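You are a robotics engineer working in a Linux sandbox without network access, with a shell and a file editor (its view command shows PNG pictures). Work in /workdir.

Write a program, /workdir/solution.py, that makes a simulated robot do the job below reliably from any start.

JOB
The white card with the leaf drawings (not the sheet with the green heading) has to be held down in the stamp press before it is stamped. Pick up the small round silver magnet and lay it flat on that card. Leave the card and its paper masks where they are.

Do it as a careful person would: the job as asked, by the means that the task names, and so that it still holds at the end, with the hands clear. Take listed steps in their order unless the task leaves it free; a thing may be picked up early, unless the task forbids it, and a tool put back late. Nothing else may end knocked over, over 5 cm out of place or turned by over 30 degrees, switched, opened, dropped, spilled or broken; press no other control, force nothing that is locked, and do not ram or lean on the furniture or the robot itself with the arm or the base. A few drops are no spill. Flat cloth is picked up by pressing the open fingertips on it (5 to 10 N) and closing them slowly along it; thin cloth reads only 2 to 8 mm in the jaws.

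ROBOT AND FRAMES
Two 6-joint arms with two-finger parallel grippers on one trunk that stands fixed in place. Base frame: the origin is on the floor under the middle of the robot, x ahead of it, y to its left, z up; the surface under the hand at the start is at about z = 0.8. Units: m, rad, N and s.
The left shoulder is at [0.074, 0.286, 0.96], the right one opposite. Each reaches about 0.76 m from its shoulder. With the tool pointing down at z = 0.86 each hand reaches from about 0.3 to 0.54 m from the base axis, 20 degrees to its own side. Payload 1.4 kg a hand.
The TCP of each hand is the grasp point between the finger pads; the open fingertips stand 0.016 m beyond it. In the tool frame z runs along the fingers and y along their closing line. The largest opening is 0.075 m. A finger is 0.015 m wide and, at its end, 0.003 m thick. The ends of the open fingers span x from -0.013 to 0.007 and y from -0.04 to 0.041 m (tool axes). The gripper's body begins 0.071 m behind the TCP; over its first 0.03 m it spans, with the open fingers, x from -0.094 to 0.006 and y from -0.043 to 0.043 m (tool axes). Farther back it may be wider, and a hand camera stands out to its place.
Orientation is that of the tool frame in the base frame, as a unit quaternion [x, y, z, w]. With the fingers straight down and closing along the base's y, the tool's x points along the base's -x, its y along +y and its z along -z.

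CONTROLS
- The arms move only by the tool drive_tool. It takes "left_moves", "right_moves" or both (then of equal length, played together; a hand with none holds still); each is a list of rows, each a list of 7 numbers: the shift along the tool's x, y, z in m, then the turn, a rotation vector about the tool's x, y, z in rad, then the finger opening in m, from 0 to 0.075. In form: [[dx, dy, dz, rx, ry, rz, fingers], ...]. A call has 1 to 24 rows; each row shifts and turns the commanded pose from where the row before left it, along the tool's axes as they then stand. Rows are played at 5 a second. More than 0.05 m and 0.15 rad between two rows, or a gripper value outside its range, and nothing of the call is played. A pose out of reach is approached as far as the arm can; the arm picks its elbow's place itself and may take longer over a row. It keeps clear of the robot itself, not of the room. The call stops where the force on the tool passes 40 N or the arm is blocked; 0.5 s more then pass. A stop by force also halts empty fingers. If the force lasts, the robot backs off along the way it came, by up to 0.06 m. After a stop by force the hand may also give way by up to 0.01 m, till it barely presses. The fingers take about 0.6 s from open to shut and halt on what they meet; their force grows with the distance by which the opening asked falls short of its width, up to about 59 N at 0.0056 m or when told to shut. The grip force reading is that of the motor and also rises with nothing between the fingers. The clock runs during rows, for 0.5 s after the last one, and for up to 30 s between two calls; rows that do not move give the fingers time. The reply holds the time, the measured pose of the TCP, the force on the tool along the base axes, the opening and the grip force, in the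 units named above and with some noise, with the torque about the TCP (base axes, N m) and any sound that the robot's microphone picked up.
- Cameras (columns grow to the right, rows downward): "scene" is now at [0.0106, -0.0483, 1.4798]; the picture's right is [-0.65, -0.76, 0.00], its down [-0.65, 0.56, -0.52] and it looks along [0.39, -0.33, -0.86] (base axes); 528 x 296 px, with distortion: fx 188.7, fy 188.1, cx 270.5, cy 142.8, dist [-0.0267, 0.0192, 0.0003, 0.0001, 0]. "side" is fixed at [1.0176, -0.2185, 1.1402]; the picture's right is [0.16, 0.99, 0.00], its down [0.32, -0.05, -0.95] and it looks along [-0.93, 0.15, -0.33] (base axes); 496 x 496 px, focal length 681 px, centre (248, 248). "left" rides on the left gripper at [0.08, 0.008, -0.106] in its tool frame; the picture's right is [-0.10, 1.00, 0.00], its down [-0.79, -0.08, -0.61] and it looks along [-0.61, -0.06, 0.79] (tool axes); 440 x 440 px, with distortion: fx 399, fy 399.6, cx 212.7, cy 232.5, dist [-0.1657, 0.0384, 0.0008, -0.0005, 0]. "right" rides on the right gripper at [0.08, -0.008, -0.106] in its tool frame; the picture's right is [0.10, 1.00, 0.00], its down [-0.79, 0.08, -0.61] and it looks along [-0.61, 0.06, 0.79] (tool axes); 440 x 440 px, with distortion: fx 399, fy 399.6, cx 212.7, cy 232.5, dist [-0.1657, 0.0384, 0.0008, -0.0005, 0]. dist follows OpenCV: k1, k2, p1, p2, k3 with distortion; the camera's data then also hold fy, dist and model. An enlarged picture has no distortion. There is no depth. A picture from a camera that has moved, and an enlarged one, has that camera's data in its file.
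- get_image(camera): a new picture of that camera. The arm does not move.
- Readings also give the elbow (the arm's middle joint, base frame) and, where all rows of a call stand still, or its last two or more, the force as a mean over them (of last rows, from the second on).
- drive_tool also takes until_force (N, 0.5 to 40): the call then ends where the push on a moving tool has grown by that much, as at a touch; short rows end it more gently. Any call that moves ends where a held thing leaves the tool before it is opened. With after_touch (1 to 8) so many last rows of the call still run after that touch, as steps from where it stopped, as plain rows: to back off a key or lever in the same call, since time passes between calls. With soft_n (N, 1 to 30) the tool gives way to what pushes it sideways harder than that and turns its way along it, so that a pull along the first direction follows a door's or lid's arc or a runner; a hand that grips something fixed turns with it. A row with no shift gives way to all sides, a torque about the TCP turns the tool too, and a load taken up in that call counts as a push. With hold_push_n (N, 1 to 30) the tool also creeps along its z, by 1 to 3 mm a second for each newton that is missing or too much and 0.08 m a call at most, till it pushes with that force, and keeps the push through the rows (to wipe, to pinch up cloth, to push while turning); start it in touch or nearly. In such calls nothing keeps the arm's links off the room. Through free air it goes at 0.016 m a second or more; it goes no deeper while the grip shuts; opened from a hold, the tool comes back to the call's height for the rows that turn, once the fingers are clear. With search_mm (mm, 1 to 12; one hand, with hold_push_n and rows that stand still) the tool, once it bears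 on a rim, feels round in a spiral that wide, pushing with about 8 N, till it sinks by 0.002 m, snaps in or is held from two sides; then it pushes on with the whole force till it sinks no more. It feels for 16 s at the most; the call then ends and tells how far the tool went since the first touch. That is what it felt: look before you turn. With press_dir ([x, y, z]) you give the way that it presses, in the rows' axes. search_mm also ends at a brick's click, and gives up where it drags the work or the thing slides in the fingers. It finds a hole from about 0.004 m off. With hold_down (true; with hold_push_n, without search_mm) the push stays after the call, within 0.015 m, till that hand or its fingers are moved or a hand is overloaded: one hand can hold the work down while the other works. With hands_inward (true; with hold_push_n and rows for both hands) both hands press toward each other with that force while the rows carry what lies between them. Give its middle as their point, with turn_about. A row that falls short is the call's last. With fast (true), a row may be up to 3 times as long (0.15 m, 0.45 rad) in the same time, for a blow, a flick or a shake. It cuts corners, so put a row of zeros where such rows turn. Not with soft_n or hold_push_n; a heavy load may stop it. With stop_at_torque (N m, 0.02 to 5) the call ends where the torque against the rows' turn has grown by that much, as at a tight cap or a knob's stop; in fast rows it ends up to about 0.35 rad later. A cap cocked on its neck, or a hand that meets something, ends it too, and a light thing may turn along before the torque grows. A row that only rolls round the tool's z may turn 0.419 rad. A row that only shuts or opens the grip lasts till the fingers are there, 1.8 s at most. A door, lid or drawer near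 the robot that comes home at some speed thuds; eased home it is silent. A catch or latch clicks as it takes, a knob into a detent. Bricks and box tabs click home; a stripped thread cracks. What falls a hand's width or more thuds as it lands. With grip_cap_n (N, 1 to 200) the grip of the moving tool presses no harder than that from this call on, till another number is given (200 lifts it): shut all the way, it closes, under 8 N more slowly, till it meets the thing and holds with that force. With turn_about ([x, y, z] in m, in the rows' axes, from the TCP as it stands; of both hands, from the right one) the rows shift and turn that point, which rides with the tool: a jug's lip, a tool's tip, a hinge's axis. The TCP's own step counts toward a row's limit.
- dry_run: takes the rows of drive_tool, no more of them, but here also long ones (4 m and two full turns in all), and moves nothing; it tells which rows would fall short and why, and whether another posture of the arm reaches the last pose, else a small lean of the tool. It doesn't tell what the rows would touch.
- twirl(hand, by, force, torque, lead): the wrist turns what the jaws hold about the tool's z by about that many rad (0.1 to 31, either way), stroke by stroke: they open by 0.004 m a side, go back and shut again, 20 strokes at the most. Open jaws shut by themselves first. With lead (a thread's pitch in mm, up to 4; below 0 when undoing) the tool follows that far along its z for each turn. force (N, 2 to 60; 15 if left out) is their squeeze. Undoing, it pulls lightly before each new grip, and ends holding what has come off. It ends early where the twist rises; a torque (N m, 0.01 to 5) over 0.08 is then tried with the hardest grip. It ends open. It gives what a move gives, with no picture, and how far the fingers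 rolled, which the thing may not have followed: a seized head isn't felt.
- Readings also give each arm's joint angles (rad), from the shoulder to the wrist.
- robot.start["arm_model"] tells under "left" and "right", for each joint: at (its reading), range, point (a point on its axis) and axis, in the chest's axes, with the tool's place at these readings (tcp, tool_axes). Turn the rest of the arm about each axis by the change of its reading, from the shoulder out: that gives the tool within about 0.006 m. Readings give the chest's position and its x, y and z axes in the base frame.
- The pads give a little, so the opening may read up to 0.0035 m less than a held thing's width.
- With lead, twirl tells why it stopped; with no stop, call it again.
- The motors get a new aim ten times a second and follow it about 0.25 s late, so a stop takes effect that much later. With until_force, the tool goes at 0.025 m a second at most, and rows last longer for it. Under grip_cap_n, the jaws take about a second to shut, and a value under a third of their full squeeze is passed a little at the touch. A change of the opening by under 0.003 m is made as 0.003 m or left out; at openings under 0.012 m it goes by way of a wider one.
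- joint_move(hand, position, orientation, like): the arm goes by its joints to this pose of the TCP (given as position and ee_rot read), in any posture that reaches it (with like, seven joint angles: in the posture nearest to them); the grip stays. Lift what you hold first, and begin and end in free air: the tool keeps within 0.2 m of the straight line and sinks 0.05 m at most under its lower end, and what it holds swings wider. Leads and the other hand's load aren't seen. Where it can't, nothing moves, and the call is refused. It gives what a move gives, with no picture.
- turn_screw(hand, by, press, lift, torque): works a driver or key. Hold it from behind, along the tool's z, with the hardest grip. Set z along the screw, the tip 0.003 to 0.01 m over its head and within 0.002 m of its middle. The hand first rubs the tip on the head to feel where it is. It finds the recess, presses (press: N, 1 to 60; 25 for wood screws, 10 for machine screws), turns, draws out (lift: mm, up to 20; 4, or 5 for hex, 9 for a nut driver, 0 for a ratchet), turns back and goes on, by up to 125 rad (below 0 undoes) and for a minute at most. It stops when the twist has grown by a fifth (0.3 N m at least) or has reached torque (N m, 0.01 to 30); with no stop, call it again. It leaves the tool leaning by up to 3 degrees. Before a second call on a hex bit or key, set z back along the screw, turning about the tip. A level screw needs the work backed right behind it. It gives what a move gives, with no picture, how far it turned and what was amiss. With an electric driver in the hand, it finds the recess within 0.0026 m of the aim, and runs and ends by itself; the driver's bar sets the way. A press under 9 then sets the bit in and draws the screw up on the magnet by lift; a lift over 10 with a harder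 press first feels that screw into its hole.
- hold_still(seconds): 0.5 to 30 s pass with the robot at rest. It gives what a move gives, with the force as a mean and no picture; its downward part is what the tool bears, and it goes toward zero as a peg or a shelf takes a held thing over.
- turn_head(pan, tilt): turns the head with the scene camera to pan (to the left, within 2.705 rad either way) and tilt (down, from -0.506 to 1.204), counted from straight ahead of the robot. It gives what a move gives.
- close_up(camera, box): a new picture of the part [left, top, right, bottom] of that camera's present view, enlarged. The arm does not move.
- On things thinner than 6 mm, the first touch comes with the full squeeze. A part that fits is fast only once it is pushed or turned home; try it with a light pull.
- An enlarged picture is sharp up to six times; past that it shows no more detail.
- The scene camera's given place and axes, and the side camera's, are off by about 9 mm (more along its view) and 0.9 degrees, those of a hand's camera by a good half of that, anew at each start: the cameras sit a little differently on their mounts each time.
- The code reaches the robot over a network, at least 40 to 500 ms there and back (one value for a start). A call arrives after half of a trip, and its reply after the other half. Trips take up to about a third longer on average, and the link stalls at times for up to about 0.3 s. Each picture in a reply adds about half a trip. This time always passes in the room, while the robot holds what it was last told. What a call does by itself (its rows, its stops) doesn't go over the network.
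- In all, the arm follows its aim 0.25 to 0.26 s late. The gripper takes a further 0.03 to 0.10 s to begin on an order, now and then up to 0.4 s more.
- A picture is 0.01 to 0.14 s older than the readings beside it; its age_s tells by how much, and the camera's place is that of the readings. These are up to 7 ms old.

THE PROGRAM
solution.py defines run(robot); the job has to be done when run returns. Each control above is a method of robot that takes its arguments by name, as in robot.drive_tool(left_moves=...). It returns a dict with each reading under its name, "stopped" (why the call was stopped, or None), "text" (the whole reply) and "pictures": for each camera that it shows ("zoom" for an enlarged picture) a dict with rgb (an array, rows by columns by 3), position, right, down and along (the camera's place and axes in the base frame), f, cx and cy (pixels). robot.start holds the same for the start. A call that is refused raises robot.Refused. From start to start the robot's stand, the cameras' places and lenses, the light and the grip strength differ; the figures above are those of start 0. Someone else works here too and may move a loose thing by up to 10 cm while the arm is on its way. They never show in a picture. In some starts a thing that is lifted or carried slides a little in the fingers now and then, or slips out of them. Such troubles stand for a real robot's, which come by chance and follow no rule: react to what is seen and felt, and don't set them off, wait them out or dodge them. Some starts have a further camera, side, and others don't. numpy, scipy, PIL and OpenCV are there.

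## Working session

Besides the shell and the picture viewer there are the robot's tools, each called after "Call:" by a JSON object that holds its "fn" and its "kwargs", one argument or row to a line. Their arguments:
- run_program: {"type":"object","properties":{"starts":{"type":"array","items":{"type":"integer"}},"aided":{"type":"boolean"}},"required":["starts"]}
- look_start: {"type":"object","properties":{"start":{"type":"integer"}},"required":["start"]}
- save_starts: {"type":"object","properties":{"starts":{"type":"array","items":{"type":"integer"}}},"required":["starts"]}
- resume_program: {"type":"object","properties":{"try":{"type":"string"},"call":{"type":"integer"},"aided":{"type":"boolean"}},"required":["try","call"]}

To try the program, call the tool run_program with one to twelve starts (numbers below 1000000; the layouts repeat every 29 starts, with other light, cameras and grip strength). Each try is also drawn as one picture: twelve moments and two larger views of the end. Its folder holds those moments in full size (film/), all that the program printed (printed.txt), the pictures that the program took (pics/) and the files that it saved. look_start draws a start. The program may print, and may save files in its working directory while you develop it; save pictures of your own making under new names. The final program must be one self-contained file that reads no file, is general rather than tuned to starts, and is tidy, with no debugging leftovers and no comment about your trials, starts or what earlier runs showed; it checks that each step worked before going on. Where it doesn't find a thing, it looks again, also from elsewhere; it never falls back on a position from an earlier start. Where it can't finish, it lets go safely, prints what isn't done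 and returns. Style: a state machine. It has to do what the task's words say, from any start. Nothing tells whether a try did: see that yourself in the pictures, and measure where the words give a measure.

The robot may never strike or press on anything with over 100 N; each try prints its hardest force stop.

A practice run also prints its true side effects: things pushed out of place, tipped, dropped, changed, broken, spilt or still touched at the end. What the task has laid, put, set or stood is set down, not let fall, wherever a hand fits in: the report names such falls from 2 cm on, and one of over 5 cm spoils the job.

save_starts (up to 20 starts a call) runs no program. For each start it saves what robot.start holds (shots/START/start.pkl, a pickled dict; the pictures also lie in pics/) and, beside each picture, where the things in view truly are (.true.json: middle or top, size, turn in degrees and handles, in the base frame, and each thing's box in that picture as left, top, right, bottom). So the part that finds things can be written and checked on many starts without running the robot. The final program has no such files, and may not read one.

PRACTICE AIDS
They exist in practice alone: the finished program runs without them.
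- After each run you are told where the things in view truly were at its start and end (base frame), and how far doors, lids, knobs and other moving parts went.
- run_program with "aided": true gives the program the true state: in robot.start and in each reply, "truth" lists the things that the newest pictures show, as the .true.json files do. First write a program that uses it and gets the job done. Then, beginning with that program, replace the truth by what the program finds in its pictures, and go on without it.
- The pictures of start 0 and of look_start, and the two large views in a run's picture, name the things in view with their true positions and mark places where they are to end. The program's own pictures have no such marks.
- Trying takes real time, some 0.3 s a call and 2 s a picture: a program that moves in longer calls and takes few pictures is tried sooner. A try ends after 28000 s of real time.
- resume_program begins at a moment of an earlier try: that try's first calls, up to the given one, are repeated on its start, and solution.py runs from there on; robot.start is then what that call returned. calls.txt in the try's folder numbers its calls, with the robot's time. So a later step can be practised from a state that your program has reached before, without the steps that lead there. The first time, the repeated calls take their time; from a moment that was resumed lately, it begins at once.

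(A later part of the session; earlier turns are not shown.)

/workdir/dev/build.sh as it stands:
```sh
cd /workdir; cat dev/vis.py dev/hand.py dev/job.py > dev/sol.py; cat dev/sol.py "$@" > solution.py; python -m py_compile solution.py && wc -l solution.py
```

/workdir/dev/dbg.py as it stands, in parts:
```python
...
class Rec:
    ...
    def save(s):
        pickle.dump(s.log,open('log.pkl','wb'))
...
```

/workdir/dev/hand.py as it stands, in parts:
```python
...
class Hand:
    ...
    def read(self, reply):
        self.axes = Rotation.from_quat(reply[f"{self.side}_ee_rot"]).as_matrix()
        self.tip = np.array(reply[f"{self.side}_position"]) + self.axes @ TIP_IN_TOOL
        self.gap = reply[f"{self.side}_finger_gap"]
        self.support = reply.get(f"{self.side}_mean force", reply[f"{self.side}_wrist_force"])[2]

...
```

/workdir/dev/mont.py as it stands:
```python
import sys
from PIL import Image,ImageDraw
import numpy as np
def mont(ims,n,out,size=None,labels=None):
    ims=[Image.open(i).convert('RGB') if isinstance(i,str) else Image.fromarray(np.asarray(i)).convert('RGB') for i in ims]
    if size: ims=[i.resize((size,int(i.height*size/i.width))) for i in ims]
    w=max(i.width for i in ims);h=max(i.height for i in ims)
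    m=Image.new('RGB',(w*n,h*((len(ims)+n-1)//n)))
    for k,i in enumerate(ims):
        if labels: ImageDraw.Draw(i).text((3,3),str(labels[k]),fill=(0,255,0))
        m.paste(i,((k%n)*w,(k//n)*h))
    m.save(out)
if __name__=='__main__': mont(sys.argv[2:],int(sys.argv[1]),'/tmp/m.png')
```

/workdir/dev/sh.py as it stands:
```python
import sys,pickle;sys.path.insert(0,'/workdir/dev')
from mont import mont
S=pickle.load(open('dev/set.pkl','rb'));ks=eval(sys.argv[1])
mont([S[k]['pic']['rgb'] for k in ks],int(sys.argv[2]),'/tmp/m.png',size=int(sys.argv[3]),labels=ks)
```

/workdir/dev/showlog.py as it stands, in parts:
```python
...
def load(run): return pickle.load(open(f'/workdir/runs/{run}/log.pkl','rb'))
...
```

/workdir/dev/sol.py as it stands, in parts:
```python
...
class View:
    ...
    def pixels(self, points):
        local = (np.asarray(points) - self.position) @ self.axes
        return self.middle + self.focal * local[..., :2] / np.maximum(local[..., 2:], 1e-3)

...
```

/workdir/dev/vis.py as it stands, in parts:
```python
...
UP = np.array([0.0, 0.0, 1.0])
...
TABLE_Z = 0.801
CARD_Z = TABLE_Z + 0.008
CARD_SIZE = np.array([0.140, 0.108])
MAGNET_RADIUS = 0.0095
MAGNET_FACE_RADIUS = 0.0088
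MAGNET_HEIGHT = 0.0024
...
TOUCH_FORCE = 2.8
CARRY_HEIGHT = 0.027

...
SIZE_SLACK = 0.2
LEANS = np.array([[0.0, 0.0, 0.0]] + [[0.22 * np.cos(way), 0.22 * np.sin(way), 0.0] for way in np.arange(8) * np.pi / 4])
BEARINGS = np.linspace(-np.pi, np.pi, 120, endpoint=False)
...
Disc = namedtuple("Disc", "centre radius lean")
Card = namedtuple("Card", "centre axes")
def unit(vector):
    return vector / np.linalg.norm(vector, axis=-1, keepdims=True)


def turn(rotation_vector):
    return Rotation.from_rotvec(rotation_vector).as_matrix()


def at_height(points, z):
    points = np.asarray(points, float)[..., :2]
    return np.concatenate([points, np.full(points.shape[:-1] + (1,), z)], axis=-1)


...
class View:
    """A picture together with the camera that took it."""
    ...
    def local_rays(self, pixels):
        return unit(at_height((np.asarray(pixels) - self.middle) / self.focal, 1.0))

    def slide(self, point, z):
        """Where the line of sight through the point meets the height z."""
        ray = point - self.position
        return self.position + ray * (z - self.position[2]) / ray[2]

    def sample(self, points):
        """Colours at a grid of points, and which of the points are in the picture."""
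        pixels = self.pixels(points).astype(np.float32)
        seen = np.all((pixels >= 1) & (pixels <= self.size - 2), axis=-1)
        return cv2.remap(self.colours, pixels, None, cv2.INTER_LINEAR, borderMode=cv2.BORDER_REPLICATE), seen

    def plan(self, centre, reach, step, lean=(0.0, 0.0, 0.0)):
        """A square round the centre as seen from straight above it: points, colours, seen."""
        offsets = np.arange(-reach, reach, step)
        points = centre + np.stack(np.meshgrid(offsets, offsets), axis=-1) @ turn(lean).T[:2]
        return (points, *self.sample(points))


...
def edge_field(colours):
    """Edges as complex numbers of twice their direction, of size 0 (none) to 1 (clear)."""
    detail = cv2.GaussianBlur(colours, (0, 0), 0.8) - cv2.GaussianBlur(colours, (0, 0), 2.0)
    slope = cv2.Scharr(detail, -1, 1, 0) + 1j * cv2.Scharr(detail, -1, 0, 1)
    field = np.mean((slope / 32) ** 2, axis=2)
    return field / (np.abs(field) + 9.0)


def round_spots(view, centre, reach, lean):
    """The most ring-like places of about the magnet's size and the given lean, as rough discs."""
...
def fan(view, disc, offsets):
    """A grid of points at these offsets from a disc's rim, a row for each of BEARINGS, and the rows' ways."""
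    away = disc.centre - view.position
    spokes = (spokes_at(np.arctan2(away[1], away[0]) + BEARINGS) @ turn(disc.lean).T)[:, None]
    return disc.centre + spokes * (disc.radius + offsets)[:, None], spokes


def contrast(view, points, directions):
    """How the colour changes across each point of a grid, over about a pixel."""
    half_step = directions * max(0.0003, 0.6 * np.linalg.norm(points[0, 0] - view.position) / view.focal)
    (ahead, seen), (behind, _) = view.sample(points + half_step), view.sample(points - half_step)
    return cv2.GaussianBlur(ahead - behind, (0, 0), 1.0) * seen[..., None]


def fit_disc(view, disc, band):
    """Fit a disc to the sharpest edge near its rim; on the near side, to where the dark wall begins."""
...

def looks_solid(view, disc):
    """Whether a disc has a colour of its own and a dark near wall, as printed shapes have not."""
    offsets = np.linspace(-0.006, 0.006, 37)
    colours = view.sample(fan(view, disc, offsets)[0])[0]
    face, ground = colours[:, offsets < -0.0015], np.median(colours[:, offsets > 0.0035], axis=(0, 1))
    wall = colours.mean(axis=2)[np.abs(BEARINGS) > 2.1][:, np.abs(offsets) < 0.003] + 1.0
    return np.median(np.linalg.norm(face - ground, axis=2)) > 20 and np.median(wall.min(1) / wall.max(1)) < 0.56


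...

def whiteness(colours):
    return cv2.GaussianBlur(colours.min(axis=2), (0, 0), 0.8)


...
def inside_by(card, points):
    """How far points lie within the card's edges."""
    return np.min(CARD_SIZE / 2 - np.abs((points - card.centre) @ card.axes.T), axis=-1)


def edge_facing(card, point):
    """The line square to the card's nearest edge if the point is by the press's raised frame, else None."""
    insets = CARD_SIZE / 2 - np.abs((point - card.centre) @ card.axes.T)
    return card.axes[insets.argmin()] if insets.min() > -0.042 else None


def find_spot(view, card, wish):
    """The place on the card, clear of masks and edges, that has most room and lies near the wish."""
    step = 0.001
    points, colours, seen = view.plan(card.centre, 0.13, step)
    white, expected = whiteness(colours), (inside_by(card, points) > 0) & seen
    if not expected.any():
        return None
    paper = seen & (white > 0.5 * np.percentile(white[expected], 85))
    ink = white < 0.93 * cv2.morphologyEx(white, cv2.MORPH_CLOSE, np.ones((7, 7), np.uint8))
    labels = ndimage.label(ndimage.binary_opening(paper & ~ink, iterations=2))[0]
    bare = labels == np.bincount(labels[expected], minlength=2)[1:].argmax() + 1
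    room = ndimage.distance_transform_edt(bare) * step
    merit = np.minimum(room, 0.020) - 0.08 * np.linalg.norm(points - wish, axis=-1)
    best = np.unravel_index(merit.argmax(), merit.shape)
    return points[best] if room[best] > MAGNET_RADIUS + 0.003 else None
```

View /tmp/m.png

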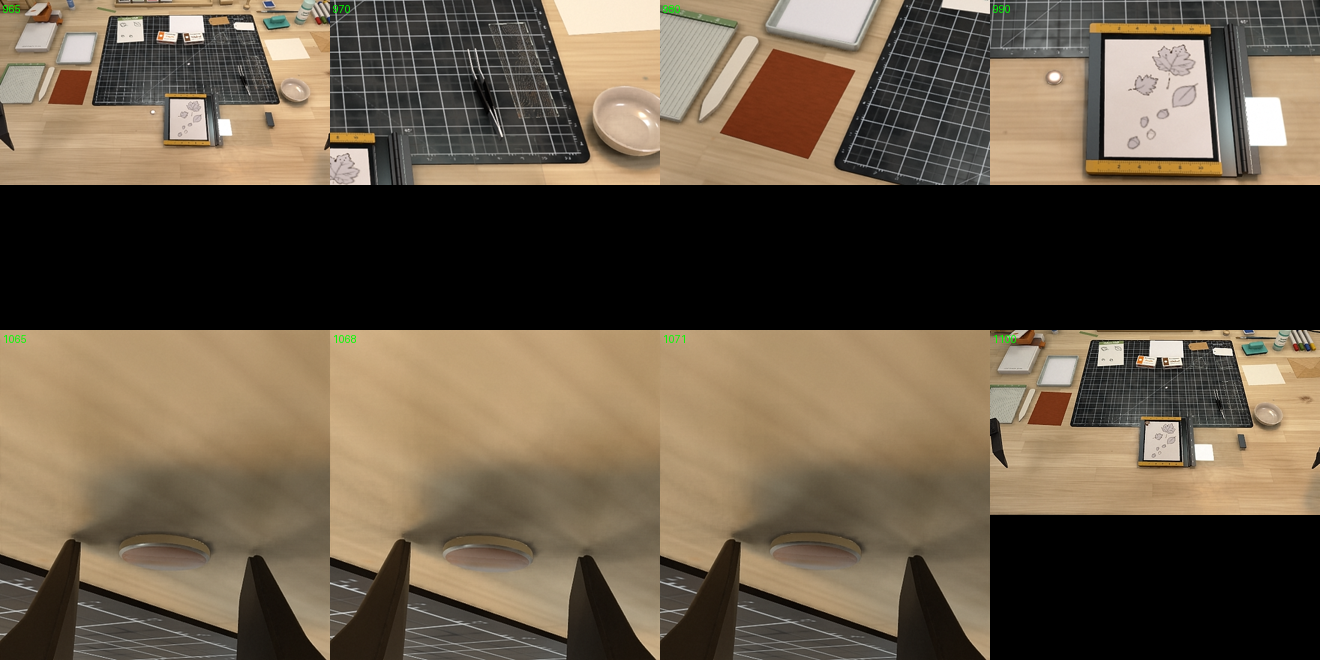

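```bash
cd /workdir && mkdir -p dev/old2 && cp dev/vis.py dev/hand.py dev/job.py dev/old2/ && python - <<'E'
import re
def sub(path, a, b, n=1):
    t=open(path).read(); assert t.count(a)>=1,(path,a); 
    if n==1: assert t.count(a)==1,(path,a,t.count(a))
    open(path,'w').write(t.replace(a,b))
v='dev/vis.py'
sub(v,'CARRY_HEIGHT = 0.027','CARRY_HEIGHT = 0.025')
sub(v,'''CARD_SIZE = np.array([0.140, 0.108])
''','''CARD_SIZE = np.array([0.140, 0.108])
PRESS_BORDER = 0.021
''')
sub(v,'''LEANS = np.array([[0.0, 0.0, 0.0]] + [[0.22 * np.cos(way), 0.22 * np.sin(way), 0.0] for way in np.arange(8) * np.pi / 4])''',
'''LEANS = 0.22 * np.array([[0.0, 0.0, 0.0]] + [[np.cos(way), np.sin(way), 0.0] for way in np.arange(8) * np.pi / 4])''')
t=open(v).read()
a=t.index('def looks_solid');b=t.index('def whiteness')
t=t[:a]+'''def looks_solid(view, disc, card):
    """Whether a disc has a colour of its own and, among the card's drawings and masks, a dark near wall too."""
    offsets = np.linspace(-0.006, 0.006, 37)
    colours = view.sample(fan(view, disc, offsets)[0])[0]
    face, ground = offsets < -0.0015, offsets > 0.0035
    unlike_ground = np.linalg.norm(colours - np.median(colours[:, ground], axis=(0, 1)), axis=2)
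    if np.median(unlike_ground[:, face]) < min(20, 0.4 * np.percentile(unlike_ground[:, ground], 95)):
        return False
    wall = colours.mean(axis=2)[np.abs(BEARINGS) > 2.1][:, np.abs(offsets) < 0.003] + 1.0
    return inside_by(card, disc.centre) < -PRESS_BORDER or np.median(wall.min(axis=1) / wall.max(axis=1)) < 0.56


def likeness(view, disc):
    """How like the magnet a disc is: the share of its rim that shows, less a part for its error in size."""
    size_error = abs(disc.radius / MAGNET_FACE_RADIUS - 1)
    if size_error > SIZE_SLACK or np.linalg.norm(disc.lean) > 0.5:
        return 0.0
    points, spokes = fan(view, disc, np.linspace(-0.0007, 0.0007, 11))
    across, along = (np.sum(contrast(view, points, way) ** 2, axis=2).mean(axis=1)
                     for way in (spokes, np.cross(turn(disc.lean) @ UP, spokes)))
    return np.mean(across > 6 * along + 25) - 0.5 * size_error


def find_magnet(view, card, centre, reach, leans=LEANS):
    """The middle of the magnet's top if it is seen near a point, its distance told by its size."""
    best, best_likeness = None, 0.6
    for rough in (rough for lean in leans for rough in round_spots(view, centre, reach, lean)):
        if not looks_solid(view, rough, card):
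            continue
        disc = fit_disc(view, fit_disc(view, rough, 0.002), 0.0015)
        disc_likeness = likeness(view, disc)
        if disc_likeness > best_likeness and looks_solid(view, disc, card):
            best = view.position + (disc.centre - view.position) * MAGNET_FACE_RADIUS / disc.radius
            best_likeness = disc_likeness
        if best_likeness > 0.75:
            break
    return best


'''+t[b:]
a=t.index('def edge_facing');b=t.index('def find_spot')
t=t[:a]+'''def edge_facing(card, point):
    """For a point by the press's raised frame, the line square to the frame or into its corner; else None."""
    offsets = (point - card.centre) @ card.axes.T
    insets = CARD_SIZE / 2 - np.abs(offsets)
    if -0.004 < insets.min() and insets.max() < 0.016:
        return unit(np.sign(offsets) @ card.axes)
    return card.axes[insets.argmin()] if insets.min() > -2 * PRESS_BORDER else None


'''+t[b:]
open(v,'w').write(t)
E
cat > dev/v8.py <<'E'
# regression of find_magnet against truth; also lists the best false candidates
import sys,pickle,time,json;sys.path.insert(0,'/workdir/dev')
from vis import *
import importlib.util
sp=importlib.util.spec_from_file_location('old','/workdir/dev/old2/vis.py');old=importlib.util.module_from_spec(sp);sp.loader.exec_module(old)
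from multiprocessing import Pool
cv2.setNumThreads(1)
S=pickle.load(open('dev/set.pkl','rb'))
import re
CARD={}
for r in {o['run'] for o in S}:
    m=re.findall(r'find_card (\[.*\])',open(f'runs/{r}/out.txt').read())
    if m: CARD[r]=Card(np.array(eval(m[min(1,len(m)-1)]))/1000,np.eye(3)[:2])
def job(k):
    o=S[k];v=View(o['pic'])
    if o['run'] not in CARD: return []
    if o['cam']=='scene':
        if v.focal<700: return []
        c=v.slide(v.position+v.axes@v.local_rays(v.size/2),TABLE_Z+MAGNET_HEIGHT);reach=.19;kind='head';leans=LEANS[:1]
    else:
        if o['run']<'008': return []
        kind='wide' if o['wide'] else o['state'];leans=LEANS
        z=o['tip'][2]-{'approach':.047,'inspect':.026,'descend':.008,'straddle':-.0024}.get(o['state'],0)
        if o['gap']<.02: kind='held';z=o['tip'][2]-.015
        c=at_height(o['tip'],z);reach=.12 if o['wide'] else .03
    ref=old.find_magnet(old.View(o['pic']),c,reach,leans)
    t=time.time();m=find_magnet(v,CARD[o['run']],c,reach,leans);t=time.time()-t
    err=None
    if kind=='head' and m is not None: err=9 if not o['truth'] else np.linalg.norm((v.slide(m,o['truth'][0][2])-o['truth'][0])[:2])
    return [(kind,k,ref,m,c[2],t,None if ref is None or m is None else np.linalg.norm(v.slide(m,c[2])-v.slide(ref,c[2])),err)]
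if __name__=='__main__':
    R=sum(Pool(2).map(job,range(len(S)),8),[])
    for kind in sorted({r[0] for r in R}):
        r=[x for x in R if x[0]==kind];b=[x for x in r if x[6] is not None]
        print(kind,len(r),'both',len(b),'only old',[x[1] for x in r if x[3] is None and x[2] is not None],'only new',[x[1] for x in r if x[2] is None and x[3] is not None],'neither',[x[1] for x in r if x[2] is None and x[3] is None] if kind not in('head','held') else '','differ',[(x[1],round(x[6]*1000,1)) for x in b if x[6]>.002],'t %.2f %.2f'%(np.mean([x[5] for x in r]),max(x[5] for x in r)))
        if kind=='head': print('false',[(x[1],x[3].round(3).tolist()) for x in r if x[7] is not None and x[7]>.04])
E
time OMP_NUM_THREADS=1 timeout 570 python dev/v8.py
```

```text
carry 4 both 4 only old [] only new [] neither [] differ [] t 0.11 0.37
descend 154 both 153 only old [] only new [] neither [248] differ [] t 0.03 0.55
head 444 both 135 only old [] only new [1007] neither  differ [] t 0.37 0.86
false []
held 89 both 86 only old [] only new [] neither  differ [] t 1.18 4.21
straddle 187 both 184 only old [] only new [1065, 1068, 1071] neither [] differ [] t 0.04 0.97
wide 131 both 129 only old [] only new [] neither [249, 1059] differ [] t 0.24 3.34
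real	5m7.967s
user	9m46.469s
sys	0m17.524s
```

```bash
cd /workdir && cat > dev/v9.py <<'E'
from v8 import *
from mont import mont
np.set_printoptions(precision=4,suppress=True)
ims=[];lab=[]
for k in range(950,1122):
    o=S[k];v=View(o['pic'])
    if o['cam']!='scene' or v.focal<700 or not o['truth']: continue
    T=np.array(o['truth'][0]);px=v.pixels(T)
    if (px<15).any() or (px>v.size-15).any(): continue
    r=job(k)[0]
    if r[3] is not None: continue
    card=CARD[o['run']]
    print(k,o['run'],T,px)
    cc=v.slide(v.position+v.axes@v.local_rays(v.size/2),TABLE_Z+MAGNET_HEIGHT)
    im=cv2.resize(v.rgb,None,fx=4,fy=4,interpolation=cv2.INTER_CUBIC)
    for i,rough in enumerate(round_spots(v,cc,.19,LEANS[0])):
        if np.linalg.norm(rough.centre-T)<.025:
            d=fit_disc(v,fit_disc(v,rough,.002),.0015);print('   ',i,rough.centre,round(rough.radius,4),looks_solid(v,rough,card),round(d.radius,4),d.lean,round(likeness(v,d),2),looks_solid(v,d,card),inside_by(card,d.centre).round(3))
            for q in v.pixels(fan(v,d,np.zeros(1))[0][::3,0]): cv2.circle(im,tuple((q*4+1.5).astype(int).tolist()),0,(0,255,0))
    x,y=np.clip(px*4,160,v.size*4-160).astype(int);ims.append(im[y-160:y+160,x-160:x+160]);lab.append(k)
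mont(ims[:8],4,'/tmp/m.png',size=320,labels=lab)
E
cd /workdir && python dev/v9.py
```

```text
966 015_start22 [0.459 0.042 0.801] [101.6691 118.5381]
    0 [0.456  0.0414 0.8034] 0.007 True 0.0059 [-0.0121  0.1213  0.    ] 0.0 True -0.053
967 015_start22 [0.459 0.042 0.801] [204.5598  44.1105]
    0 [0.4551 0.0402 0.8034] 0.007 True 0.0059 [-0.0073  0.1381  0.    ] 0.0 True -0.053
974 015_start22 [0.459 0.042 0.801] [101.7102  76.1936]
    0 [0.4571 0.0403 0.8034] 0.007 True 0.0057 [-0.0097  0.0729  0.    ] 0.0 True -0.054
975 015_start22 [0.459 0.042 0.801] [230.3827  28.2044]
    0 [0.4555 0.0402 0.8034] 0.007 True 0.0057 [-0.0182  0.0735  0.    ] 0.0 True -0.054
976 015_start22 [0.459 0.042 0.801] [172.6829 272.9779]
    0 [0.4573 0.041  0.8034] 0.007 True 0.0058 [-0.0178  0.0716  0.    ] 0.0 True -0.054
982 015_start22 [0.459 0.042 0.801] [ 96.2343 156.7126]
    0 [0.4508 0.039  0.8034] 0.007 True 0.0064 [0.212  0.0709 0.    ] 0.0 True -0.051
    33 [0.4837 0.0418 0.8034] 0.007 True 0.007 [0.0977 0.0483 0.    ] 0.22 True -0.056
983 015_start22 [0.459 0.042 0.801] [180.0637  60.2799]
    0 [0.4512 0.0391 0.8034] 0.007 True 0.0063 [0.2573 0.0373 0.    ] 0.0 True -0.052
990 015_start22 [0.459 0.042 0.801] [100.5571 118.6183]
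    0 [0.4559 0.0407 0.8034] 0.007 True 0.0057 [-0.0341  0.0688  0.    ] 0.0 True -0.053
991 015_start22 [0.459 0.042 0.801] [203.444   44.1909]
    0 [0.4551 0.0395 0.8034] 0.007 True 0.0057 [-0.0227  0.0854  0.    ] 0.0 True -0.053
998 015_start22 [0.459 0.042 0.801] [107.4977  76.1388]
    0 [0.4573 0.041  0.8034] 0.007 True 0.0058 [-0.0257  0.0853  0.    ] 0.0 True -0.054
999 015_start22 [0.459 0.042 0.801] [229.6717  28.1497]
    0 [0.457  0.0412 0.8034] 0.007 True 0.0058 [-0.0241  0.0907  0.    ] 0.0 True -0.054
1000 015_start22 [0.459 0.042 0.801] [171.9706 272.923 ]
    0 [0.4567 0.0398 0.8034] 0.007 True 0.0058 [-0.0337  0.0946  0.    ] 0.0 True -0.054
1006 015_start22 [0.459 0.042 0.801] [ 95.2364 156.9988]
    0 [0.4514 0.0391 0.8034] 0.007 True 0.0064 [0.1901 0.1254 0.    ] 0.0 True -0.052
    42 [0.4836 0.0419 0.8034] 0.007 True 0.007 [0.1335 0.0239 0.    ] 0.0 True -0.056
1014 015_start22 [0.459 0.042 0.801] [101.2565 118.5676]
    0 [0.4539 0.0405 0.8034] 0.007 True 0.0057 [-0.0208  0.0594  0.    ] 0.0 True -0.053
1015 015_start22 [0.459 0.042 0.801] [204.1458  44.14  ]
    0 [0.4537 0.0399 0.8034] 0.007 True 0.0058 [-0.0127  0.1239  0.    ] 0.0 True -0.053
1022 015_start22 [0.459 0.042 0.801] [101.7102  76.1936]
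    0 [0.4571 0.041  0.8034] 0.007 True 0.0057 [-0.008   0.0571  0.    ] 0.0 True -0.054
1023 015_start22 [0.459 0.042 0.801] [230.3827  28.2044]
    0 [0.4555 0.0402 0.8034] 0.007 True 0.0058 [-0.0155  0.0735  0.    ] 0.0 True -0.054
1024 015_start22 [0.459 0.042 0.801] [172.6829 272.9779]
    0 [0.4566 0.0396 0.8034] 0.007 True 0.0057 [-0.0214  0.0723  0.    ] 0.0 True -0.054
1030 015_start22 [0.459 0.042 0.801] [ 96.2353 156.7504]
    0 [0.4516 0.039  0.8034] 0.007 True 0.0064 [0.2362 0.0739 0.    ] 0.0 True -0.052
    28 [0.4838 0.0418 0.8034] 0.007 True 0.0071 [0.0655 0.0372 0.    ] 0.18 True -0.056
1031 015_start22 [0.459 0.042 0.801] [180.0647  60.3176]
    0 [0.4512 0.0391 0.8034] 0.007 True 0.0063 [0.2434 0.0393 0.    ] 0.0 True -0.052
1057 015_start30 [0.471 0.089 0.801] [138.4592  30.2756]
    7 [0.4889 0.0832 0.8034] 0.0088 True 0.0085 [0.0767 0.3112 0.    ] 0.39 True -0.049
```

View /tmp/m.png

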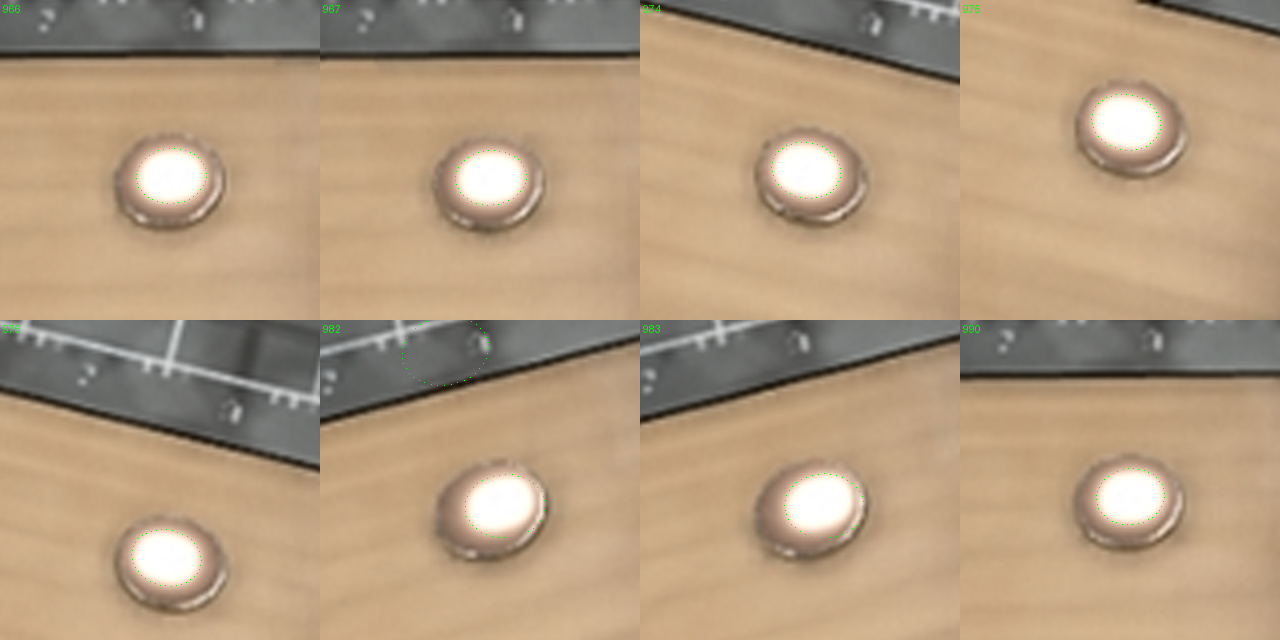

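```bash
cd /workdir && cat > dev/v10.py <<'E'
from v8 import *
import vis
np.set_printoptions(precision=2,suppress=True,linewidth=200)
for k in (966,974,982,1006,1057):
    o=S[k];v=View(o['pic']);T=np.array(o['truth'][0]);T[2]=.8034
    step=.0007
    points, colours, seen = v.plan(T,.04, step)
    field = edge_field(colours) * ndimage.binary_erosion(seen, iterations=3)
    span = np.arange(-22, 23);grid = span[None, :] + 1j * span[:, None]
    for radius in MAGNET_FACE_RADIUS * np.linspace(.8,1.2,5):
        ring = np.exp(-0.5 * (np.abs(grid) - radius / step) ** 2)
        kernel = ring / ring.sum() * np.exp(2j * np.angle(grid))
        a=cv2.filter2D(field.real, -1, kernel.real) + cv2.filter2D(field.imag, -1, kernel.imag)
        a[np.linalg.norm(points-T,axis=2)>.015]=0
        p=np.unravel_index(a.argmax(),a.shape);r=Disc(points[p],radius,LEANS[0])
        d=fit_disc(v,fit_disc(v,r,.002),.0015)
        print(k,'r %.1f resp %.2f'%(radius*1e3,a.max()),(points[p]-T)*1e3,'lk rough %.2f'%likeness(v,r),'fit r %.1f lk %.2f'%(d.radius*1e3,likeness(v,d)))
E
python dev/v10.py; python dev/sh.py "[1057,1056,1058,1059]" 2 600
```

```text
966 r 7.0 resp 0.60 [-3.6 -0.8  0. ] lk rough 0.82 fit r 5.9 lk 0.00
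966 r 7.9 resp 0.55 [-7.1 -0.8  0. ] lk rough 0.72 fit r 6.8 lk 0.00
966 r 8.8 resp 0.55 [-7.1 -0.8  0. ] lk rough 0.89 fit r 6.9 lk 0.00
966 r 9.7 resp 0.52 [-5.7 -1.5  0. ] lk rough 0.81 fit r 7.1 lk 0.66
966 r 10.6 resp 0.32 [-5.7 -0.8  0. ] lk rough 0.65 fit r 7.8 lk 0.72
974 r 7.0 resp 0.65 [-1.5 -1.5  0. ] lk rough 0.85 fit r 5.7 lk 0.00
974 r 7.9 resp 0.58 [-5.  -0.8  0. ] lk rough 0.77 fit r 7.0 lk 0.00
974 r 8.8 resp 0.55 [-5.  -1.5  0. ] lk rough 0.87 fit r 7.1 lk 0.46
974 r 9.7 resp 0.53 [-4.3 -2.2  0. ] lk rough 0.88 fit r 7.8 lk 0.63
974 r 10.6 resp 0.35 [-3.6 -2.2  0. ] lk rough 0.64 fit r 8.0 lk 0.65
982 r 7.0 resp 0.61 [-7.8 -2.9  0. ] lk rough 0.88 fit r 6.4 lk 0.00
982 r 7.9 resp 0.54 [-8.5 -2.2  0. ] lk rough 0.82 fit r 6.3 lk 0.00
982 r 8.8 resp 0.55 [-8.5 -0.1  0. ] lk rough 0.91 fit r 9.1 lk 0.69
982 r 9.7 resp 0.51 [-7.1 -0.8  0. ] lk rough 0.84 fit r 9.0 lk 0.67
982 r 10.6 resp 0.37 [-7.1 -0.8  0. ] lk rough 0.71 fit r 8.9 lk 0.74
1006 r 7.0 resp 0.58 [-7.8 -2.9  0. ] lk rough 0.84 fit r 6.4 lk 0.00
1006 r 7.9 resp 0.54 [-8.5 -1.5  0. ] lk rough 0.83 fit r 6.2 lk 0.00
1006 r 8.8 resp 0.57 [-8.5 -0.8  0. ] lk rough 0.97 fit r 7.5 lk 0.62
1006 r 9.7 resp 0.54 [-7.8 -0.8  0. ] lk rough 0.88 fit r 9.0 lk 0.70
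1006 r 10.6 resp 0.37 [-7.1 -0.8  0. ] lk rough 0.68 fit r 8.9 lk 0.73
1057 r 7.0 resp 0.14 [13.9 -4.3  0. ] lk rough 0.26 fit r 5.8 lk 0.00
1057 r 7.9 resp 0.15 [14.6 -2.9  0. ] lk rough 0.24 fit r 7.4 lk 0.49
1057 r 8.8 resp 0.10 [14.6 -2.9  0. ] lk rough 0.30 fit r 7.0 lk 0.00
1057 r 9.7 resp 0.09 [13.9 -5.   0. ] lk rough 0.12 fit r 7.4 lk 0.29
1057 r 10.6 resp 0.09 [13.9 -5.   0. ] lk rough 0.07 fit r 7.6 lk 0.31
```

View /tmp/m.png

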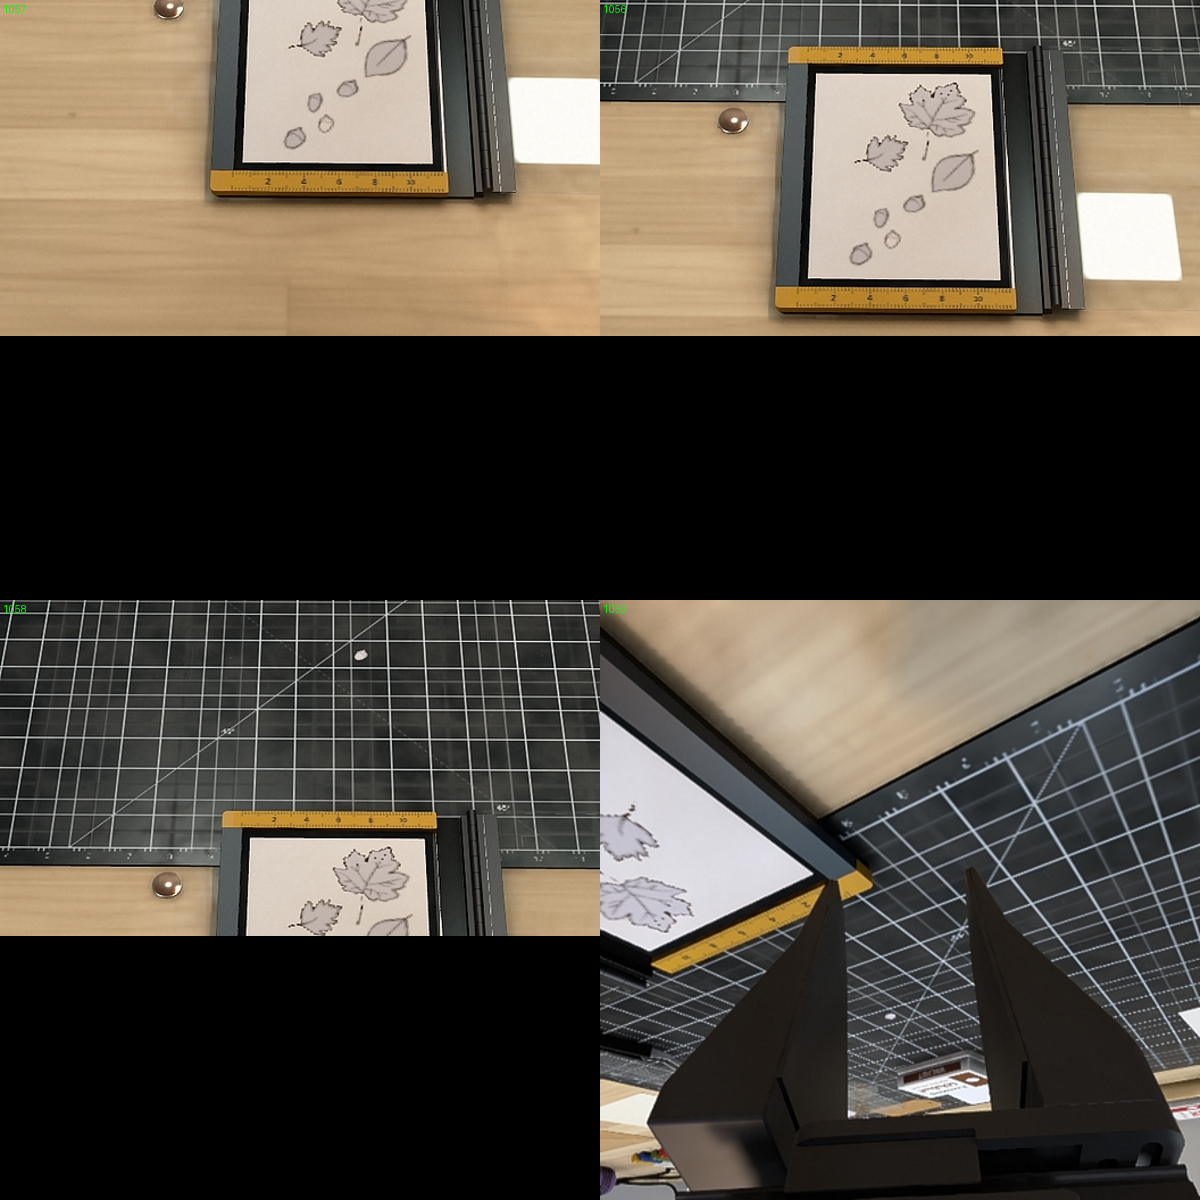

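```bash
cd /workdir && cat > dev/v11.py <<'E'
from v8 import *
import vis
np.set_printoptions(precision=2,suppress=True,linewidth=200)
def spots(view, centre, reach, sizes):
    step = 0.0007
    points, colours, seen = view.plan(centre, reach, step)
    field = edge_field(colours) * ndimage.binary_erosion(seen, iterations=3)
    radii = MAGNET_FACE_RADIUS * np.array(sizes)
    span = np.arange(-22, 23);grid = span[None, :] + 1j * span[:, None];answers = []
    for radius in radii:
        ring = np.exp(-0.5 * (np.abs(grid) - radius / step) ** 2)
        kernel = ring / ring.sum() * np.exp(2j * np.angle(grid))
        answers.append(cv2.filter2D(field.real, -1, kernel.real) + cv2.filter2D(field.imag, -1, kernel.imag))
    best, which = np.max(answers, axis=0), np.argmax(answers, axis=0)
    peaks = np.argwhere((best == ndimage.maximum_filter(best, 11)) & (best > 0.15))
    peaks = sorted(map(tuple, peaks), key=lambda peak: -best[peak])[:60]
    return [(Disc(points[peak], radii[which[peak]], LEANS[0]),best[peak]) for peak in peaks]
def j2(k):
    o=S[k];v=View(o['pic'])
    if o['cam']!='scene' or v.focal<700 or o['run'] not in CARD: return []
    c=v.slide(v.position+v.axes@v.local_rays(v.size/2),TABLE_Z+MAGNET_HEIGHT);card=CARD[o['run']];out=[]
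    for d,resp in spots(v,c,.19,[1.0,1.06]):
        f=fit_disc(v,fit_disc(v,d,.002),.0015) if resp>.2 else d
        dist=9 if not o['truth'] else np.linalg.norm((v.slide(d.centre,o['truth'][0][2])-o['truth'][0])[:2])
        out.append((k,dist,resp,likeness(v,d),looks_solid(v,d,card),likeness(v,f),inside_by(card,d.centre),*v.pixels(d.centre)))
    return out
if __name__=='__main__':
    R=np.array(sum(Pool(2).map(j2,range(len(S)),8),[]),float);np.save('/tmp/R.npy',R)
E
time OMP_NUM_THREADS=1 python dev/v11.py; cat > /tmp/a.py <<'E'
import numpy as np
np.set_printoptions(precision=2,suppress=True,linewidth=200)
R=np.load('/tmp/R.npy');true=np.zeros(len(R),bool)
for k in np.unique(R[:,0]):
    i=np.where((R[:,0]==k)&(R[:,1]<.035))[0]
    if len(i): true[i[R[i,2].argmax()]]=True
T=R[true];F=R[~true]
print(len(T),len(F));print('k dist resp lk solid lkfit inside px')
print(T[np.argsort(T[:,3]*T[:,4])][:28]);F2=F[F[:,4]>0];print(F2[np.argsort(-F2[:,3])][:12]);print(F[np.argsort(-F[:,3])][:8]);print(F[np.argsort(-F[:,2])][:8])
E
python /tmp/a.py
```

```text
173 22509
k dist resp lk solid lkfit inside px
[[ 169.      0.02    0.33    0.23    0.      0.     -0.07  497.93  161.17]
 [ 303.      0.02    0.19    0.32    0.      0.32    0.04  528.2   113.84]
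 [ 290.      0.02    0.2     0.36    0.      0.36    0.04  523.89  113.83]
 [ 222.      0.03    0.37    0.4     0.      0.27   -0.08  487.01  211.02]
 [ 687.      0.03    0.3     0.16    0.      0.     -0.14   -1.32   12.08]
 [ 638.      0.03    0.27    0.26    0.      0.48   -0.12  512.2   193.53]
 [ 550.      0.02    0.33    0.29    0.      0.23   -0.08   72.35   12.28]
 [ 465.      0.03    0.37    0.4     0.      0.28   -0.08  487.01  211.02]
 [1081.      0.03    0.19    0.24    0.      0.24   -0.01  205.35   10.94]
 [ 635.      0.01    0.28    0.38    1.      0.     -0.08   76.08    3.06]
 [ 254.      0.02    0.32    0.56    1.      0.     -0.13  523.22   42.84]
 [ 522.      0.      0.35    0.57    1.      0.     -0.13    5.41   33.2 ]
 [1057.      0.02    0.33    0.57    1.      0.39   -0.05  148.18    6.67]
 [ 539.      0.01    0.44    0.63    1.      0.6    -0.06   98.24    6.76]
 [ 720.      0.01    0.43    0.64    1.      0.55   -0.06   98.43    7.24]
 [ 757.      0.01    0.42    0.66    1.      0.62   -0.06  101.11    5.6 ]
 [ 312.      0.02    0.43    0.67    1.      0.67   -0.06   91.89    7.77]
 [ 348.      0.02    0.44    0.67    1.      0.61   -0.07   89.32    6.91]
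 [ 728.      0.01    0.54    0.68    1.      0.8    -0.05  215.79   16.73]
 [   1.      0.02    0.43    0.68    1.      0.56   -0.07   87.97    6.61]
 [  72.      0.02    0.43    0.68    1.      0.6    -0.06  101.69    8.08]
 [ 736.      0.02    0.43    0.69    1.      0.68   -0.06  101.69    8.08]
 [ 265.      0.01    0.46    0.71    1.      0.55   -0.06   80.97    7.14]
 [ 111.      0.01    0.41    0.72    1.      0.69   -0.06  105.25    7.42]
 [1080.      0.02    0.47    0.72    1.      0.67   -0.02  197.02   50.81]
 [ 216.      0.02    0.43    0.72    1.      0.72   -0.06  107.58    7.93]
 [  59.      0.01    0.5     0.73    1.      0.75   -0.06  100.28    9.55]
 [ 838.      0.01    0.5     0.73    1.      0.75   -0.06  100.28    9.55]]
[[423.     0.37   0.42   0.56   1.     0.    -0.42 253.9   79.71]
 [169.     0.37   0.44   0.55   1.     0.53  -0.41  74.85  66.72]
 [177.     0.49   0.44   0.54   1.     0.58  -0.41  74.85  66.72]
 [988.     0.4    0.41   0.54   1.     0.53  -0.42  81.16 132.87]
 [ 50.     0.37   0.43   0.54   1.     0.53  -0.42 111.8   92.27]
 [307.     0.51   0.38   0.54   1.     0.56  -0.42 261.14  83.18]
 [100.     0.5    0.43   0.53   1.     0.54  -0.41 110.68  83.72]
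 [678.     0.29   0.39   0.52   1.     0.    -0.43  95.43  75.67]
 [ 91.     0.38   0.43   0.52   1.     0.54  -0.41 110.95  83.01]
 [581.     0.3    0.43   0.52   1.     0.55  -0.42 125.36  82.98]
 [553.     0.36   0.43   0.52   1.     0.    -0.42 126.27  82.98]
 [271.     0.36   0.39   0.51   1.     0.51  -0.42 261.14  83.18]]
[[747.     0.17   0.38   0.61   0.     0.     0.02 390.96  72.9 ]
 [ 86.     0.17   0.38   0.6    0.     0.     0.02 392.08  75.93]
 [755.     0.05   0.38   0.6    0.     0.     0.02 309.68 153.9 ]
 [746.     0.17   0.4    0.6    0.     0.     0.02 309.68 153.9 ]
 [ 99.     0.05   0.39   0.59   0.     0.     0.02 393.08  75.  ]
 [324.     0.17   0.4    0.59   0.     0.     0.02 311.82 154.01]
 [325.     0.17   0.39   0.58   0.     0.     0.02 386.69  73.14]
 [203.     0.17   0.36   0.57   0.     0.     0.02  90.65  70.69]]
[[221.     0.34   0.48   0.42   0.     0.42  -0.17 196.66 121.47]
 [464.     0.34   0.48   0.42   0.     0.43  -0.17 196.66 121.47]
 [141.     0.33   0.48   0.36   1.     0.41  -0.17 253.98  96.38]
 [128.     0.34   0.48   0.35   1.     0.42  -0.17 253.98  96.38]
 [ 63.     0.35   0.48   0.41   0.     0.45  -0.17 275.88 115.15]
 [680.     0.46   0.47   0.4    0.     0.44  -0.17 246.3   80.1 ]
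 [340.     0.39   0.47   0.49   0.     0.32  -0.21 282.01  43.97]
 [167.     0.41   0.47   0.5    0.     0.43  -0.2  228.94  32.  ]]
real	3m43.527s
user	7m9.723s
sys	0m7.297s
```

```bash
cd /workdir && cat >> /tmp/a.py <<'E'
print('-----')
I=T[(T[:,7]>20)&(T[:,7]<508)&(T[:,8]>18)&(T[:,8]<278)]
print(len(I));print(I[np.argsort(I[:,3])][:16]);print(np.percentile(I[:,3],[5,25,50]),np.percentile(I[:,2],[5,25,50]))
F3=F2[F2[:,6]>-.3];print(F3[np.argsort(-F3[:,3])][:5])
E
python /tmp/a.py | sed -n '/-----/,$p'; python dev/sh.py "[169,222,465,1080,423,747]" 3 440
```

```text
-----
117
[[ 169.      0.02    0.33    0.23    0.      0.     -0.07  497.93  161.17]
 [ 222.      0.03    0.37    0.4     0.      0.27   -0.08  487.01  211.02]
 [ 465.      0.03    0.37    0.4     0.      0.28   -0.08  487.01  211.02]
 [1080.      0.02    0.47    0.72    1.      0.67   -0.02  197.02   50.81]
 [1082.      0.02    0.49    0.75    1.      0.72   -0.02  226.78  196.08]
 [ 240.      0.02    0.47    0.76    1.      0.75   -0.05  110.87  107.3 ]
 [ 461.      0.02    0.55    0.78    1.      0.78   -0.06  130.81  204.87]
 [ 218.      0.02    0.55    0.78    1.      0.78   -0.06  130.81  204.87]
 [ 252.      0.02    0.54    0.79    1.      0.77   -0.12   86.76   44.77]
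 [ 744.      0.01    0.58    0.8     1.      0.76    0.02  219.26  164.64]
 [  74.      0.02    0.55    0.81    1.      0.8    -0.06  213.66  170.68]
 [ 776.      0.02    0.7     0.81    1.      0.9     0.02  218.32  164.48]
 [ 688.      0.02    0.63    0.82    1.      0.82   -0.16  427.52  182.99]
 [ 636.      0.02    0.57    0.83    1.      0.82   -0.08  187.97  161.17]
 [ 241.      0.02    0.49    0.83    1.      0.75   -0.05  198.98  264.93]
 [1101.      0.02    0.58    0.83    1.      0.78    0.    197.46   72.52]]
[0.77 0.86 0.89] [0.49 0.56 0.6 ]
[[ 204.      0.2     0.36    0.5     1.      0.38   -0.01  402.64  185.99]
 [1081.      0.14    0.36    0.5     1.      0.34   -0.01  197.45  161.2 ]
 [1062.      0.14    0.36    0.5     1.      0.41   -0.01  197.45  161.2 ]
 [1018.      0.37    0.45    0.49    1.      0.45   -0.17  261.89   99.28]
 [1050.      0.19    0.36    0.49    1.      0.38   -0.01  197.45  161.2 ]]
```

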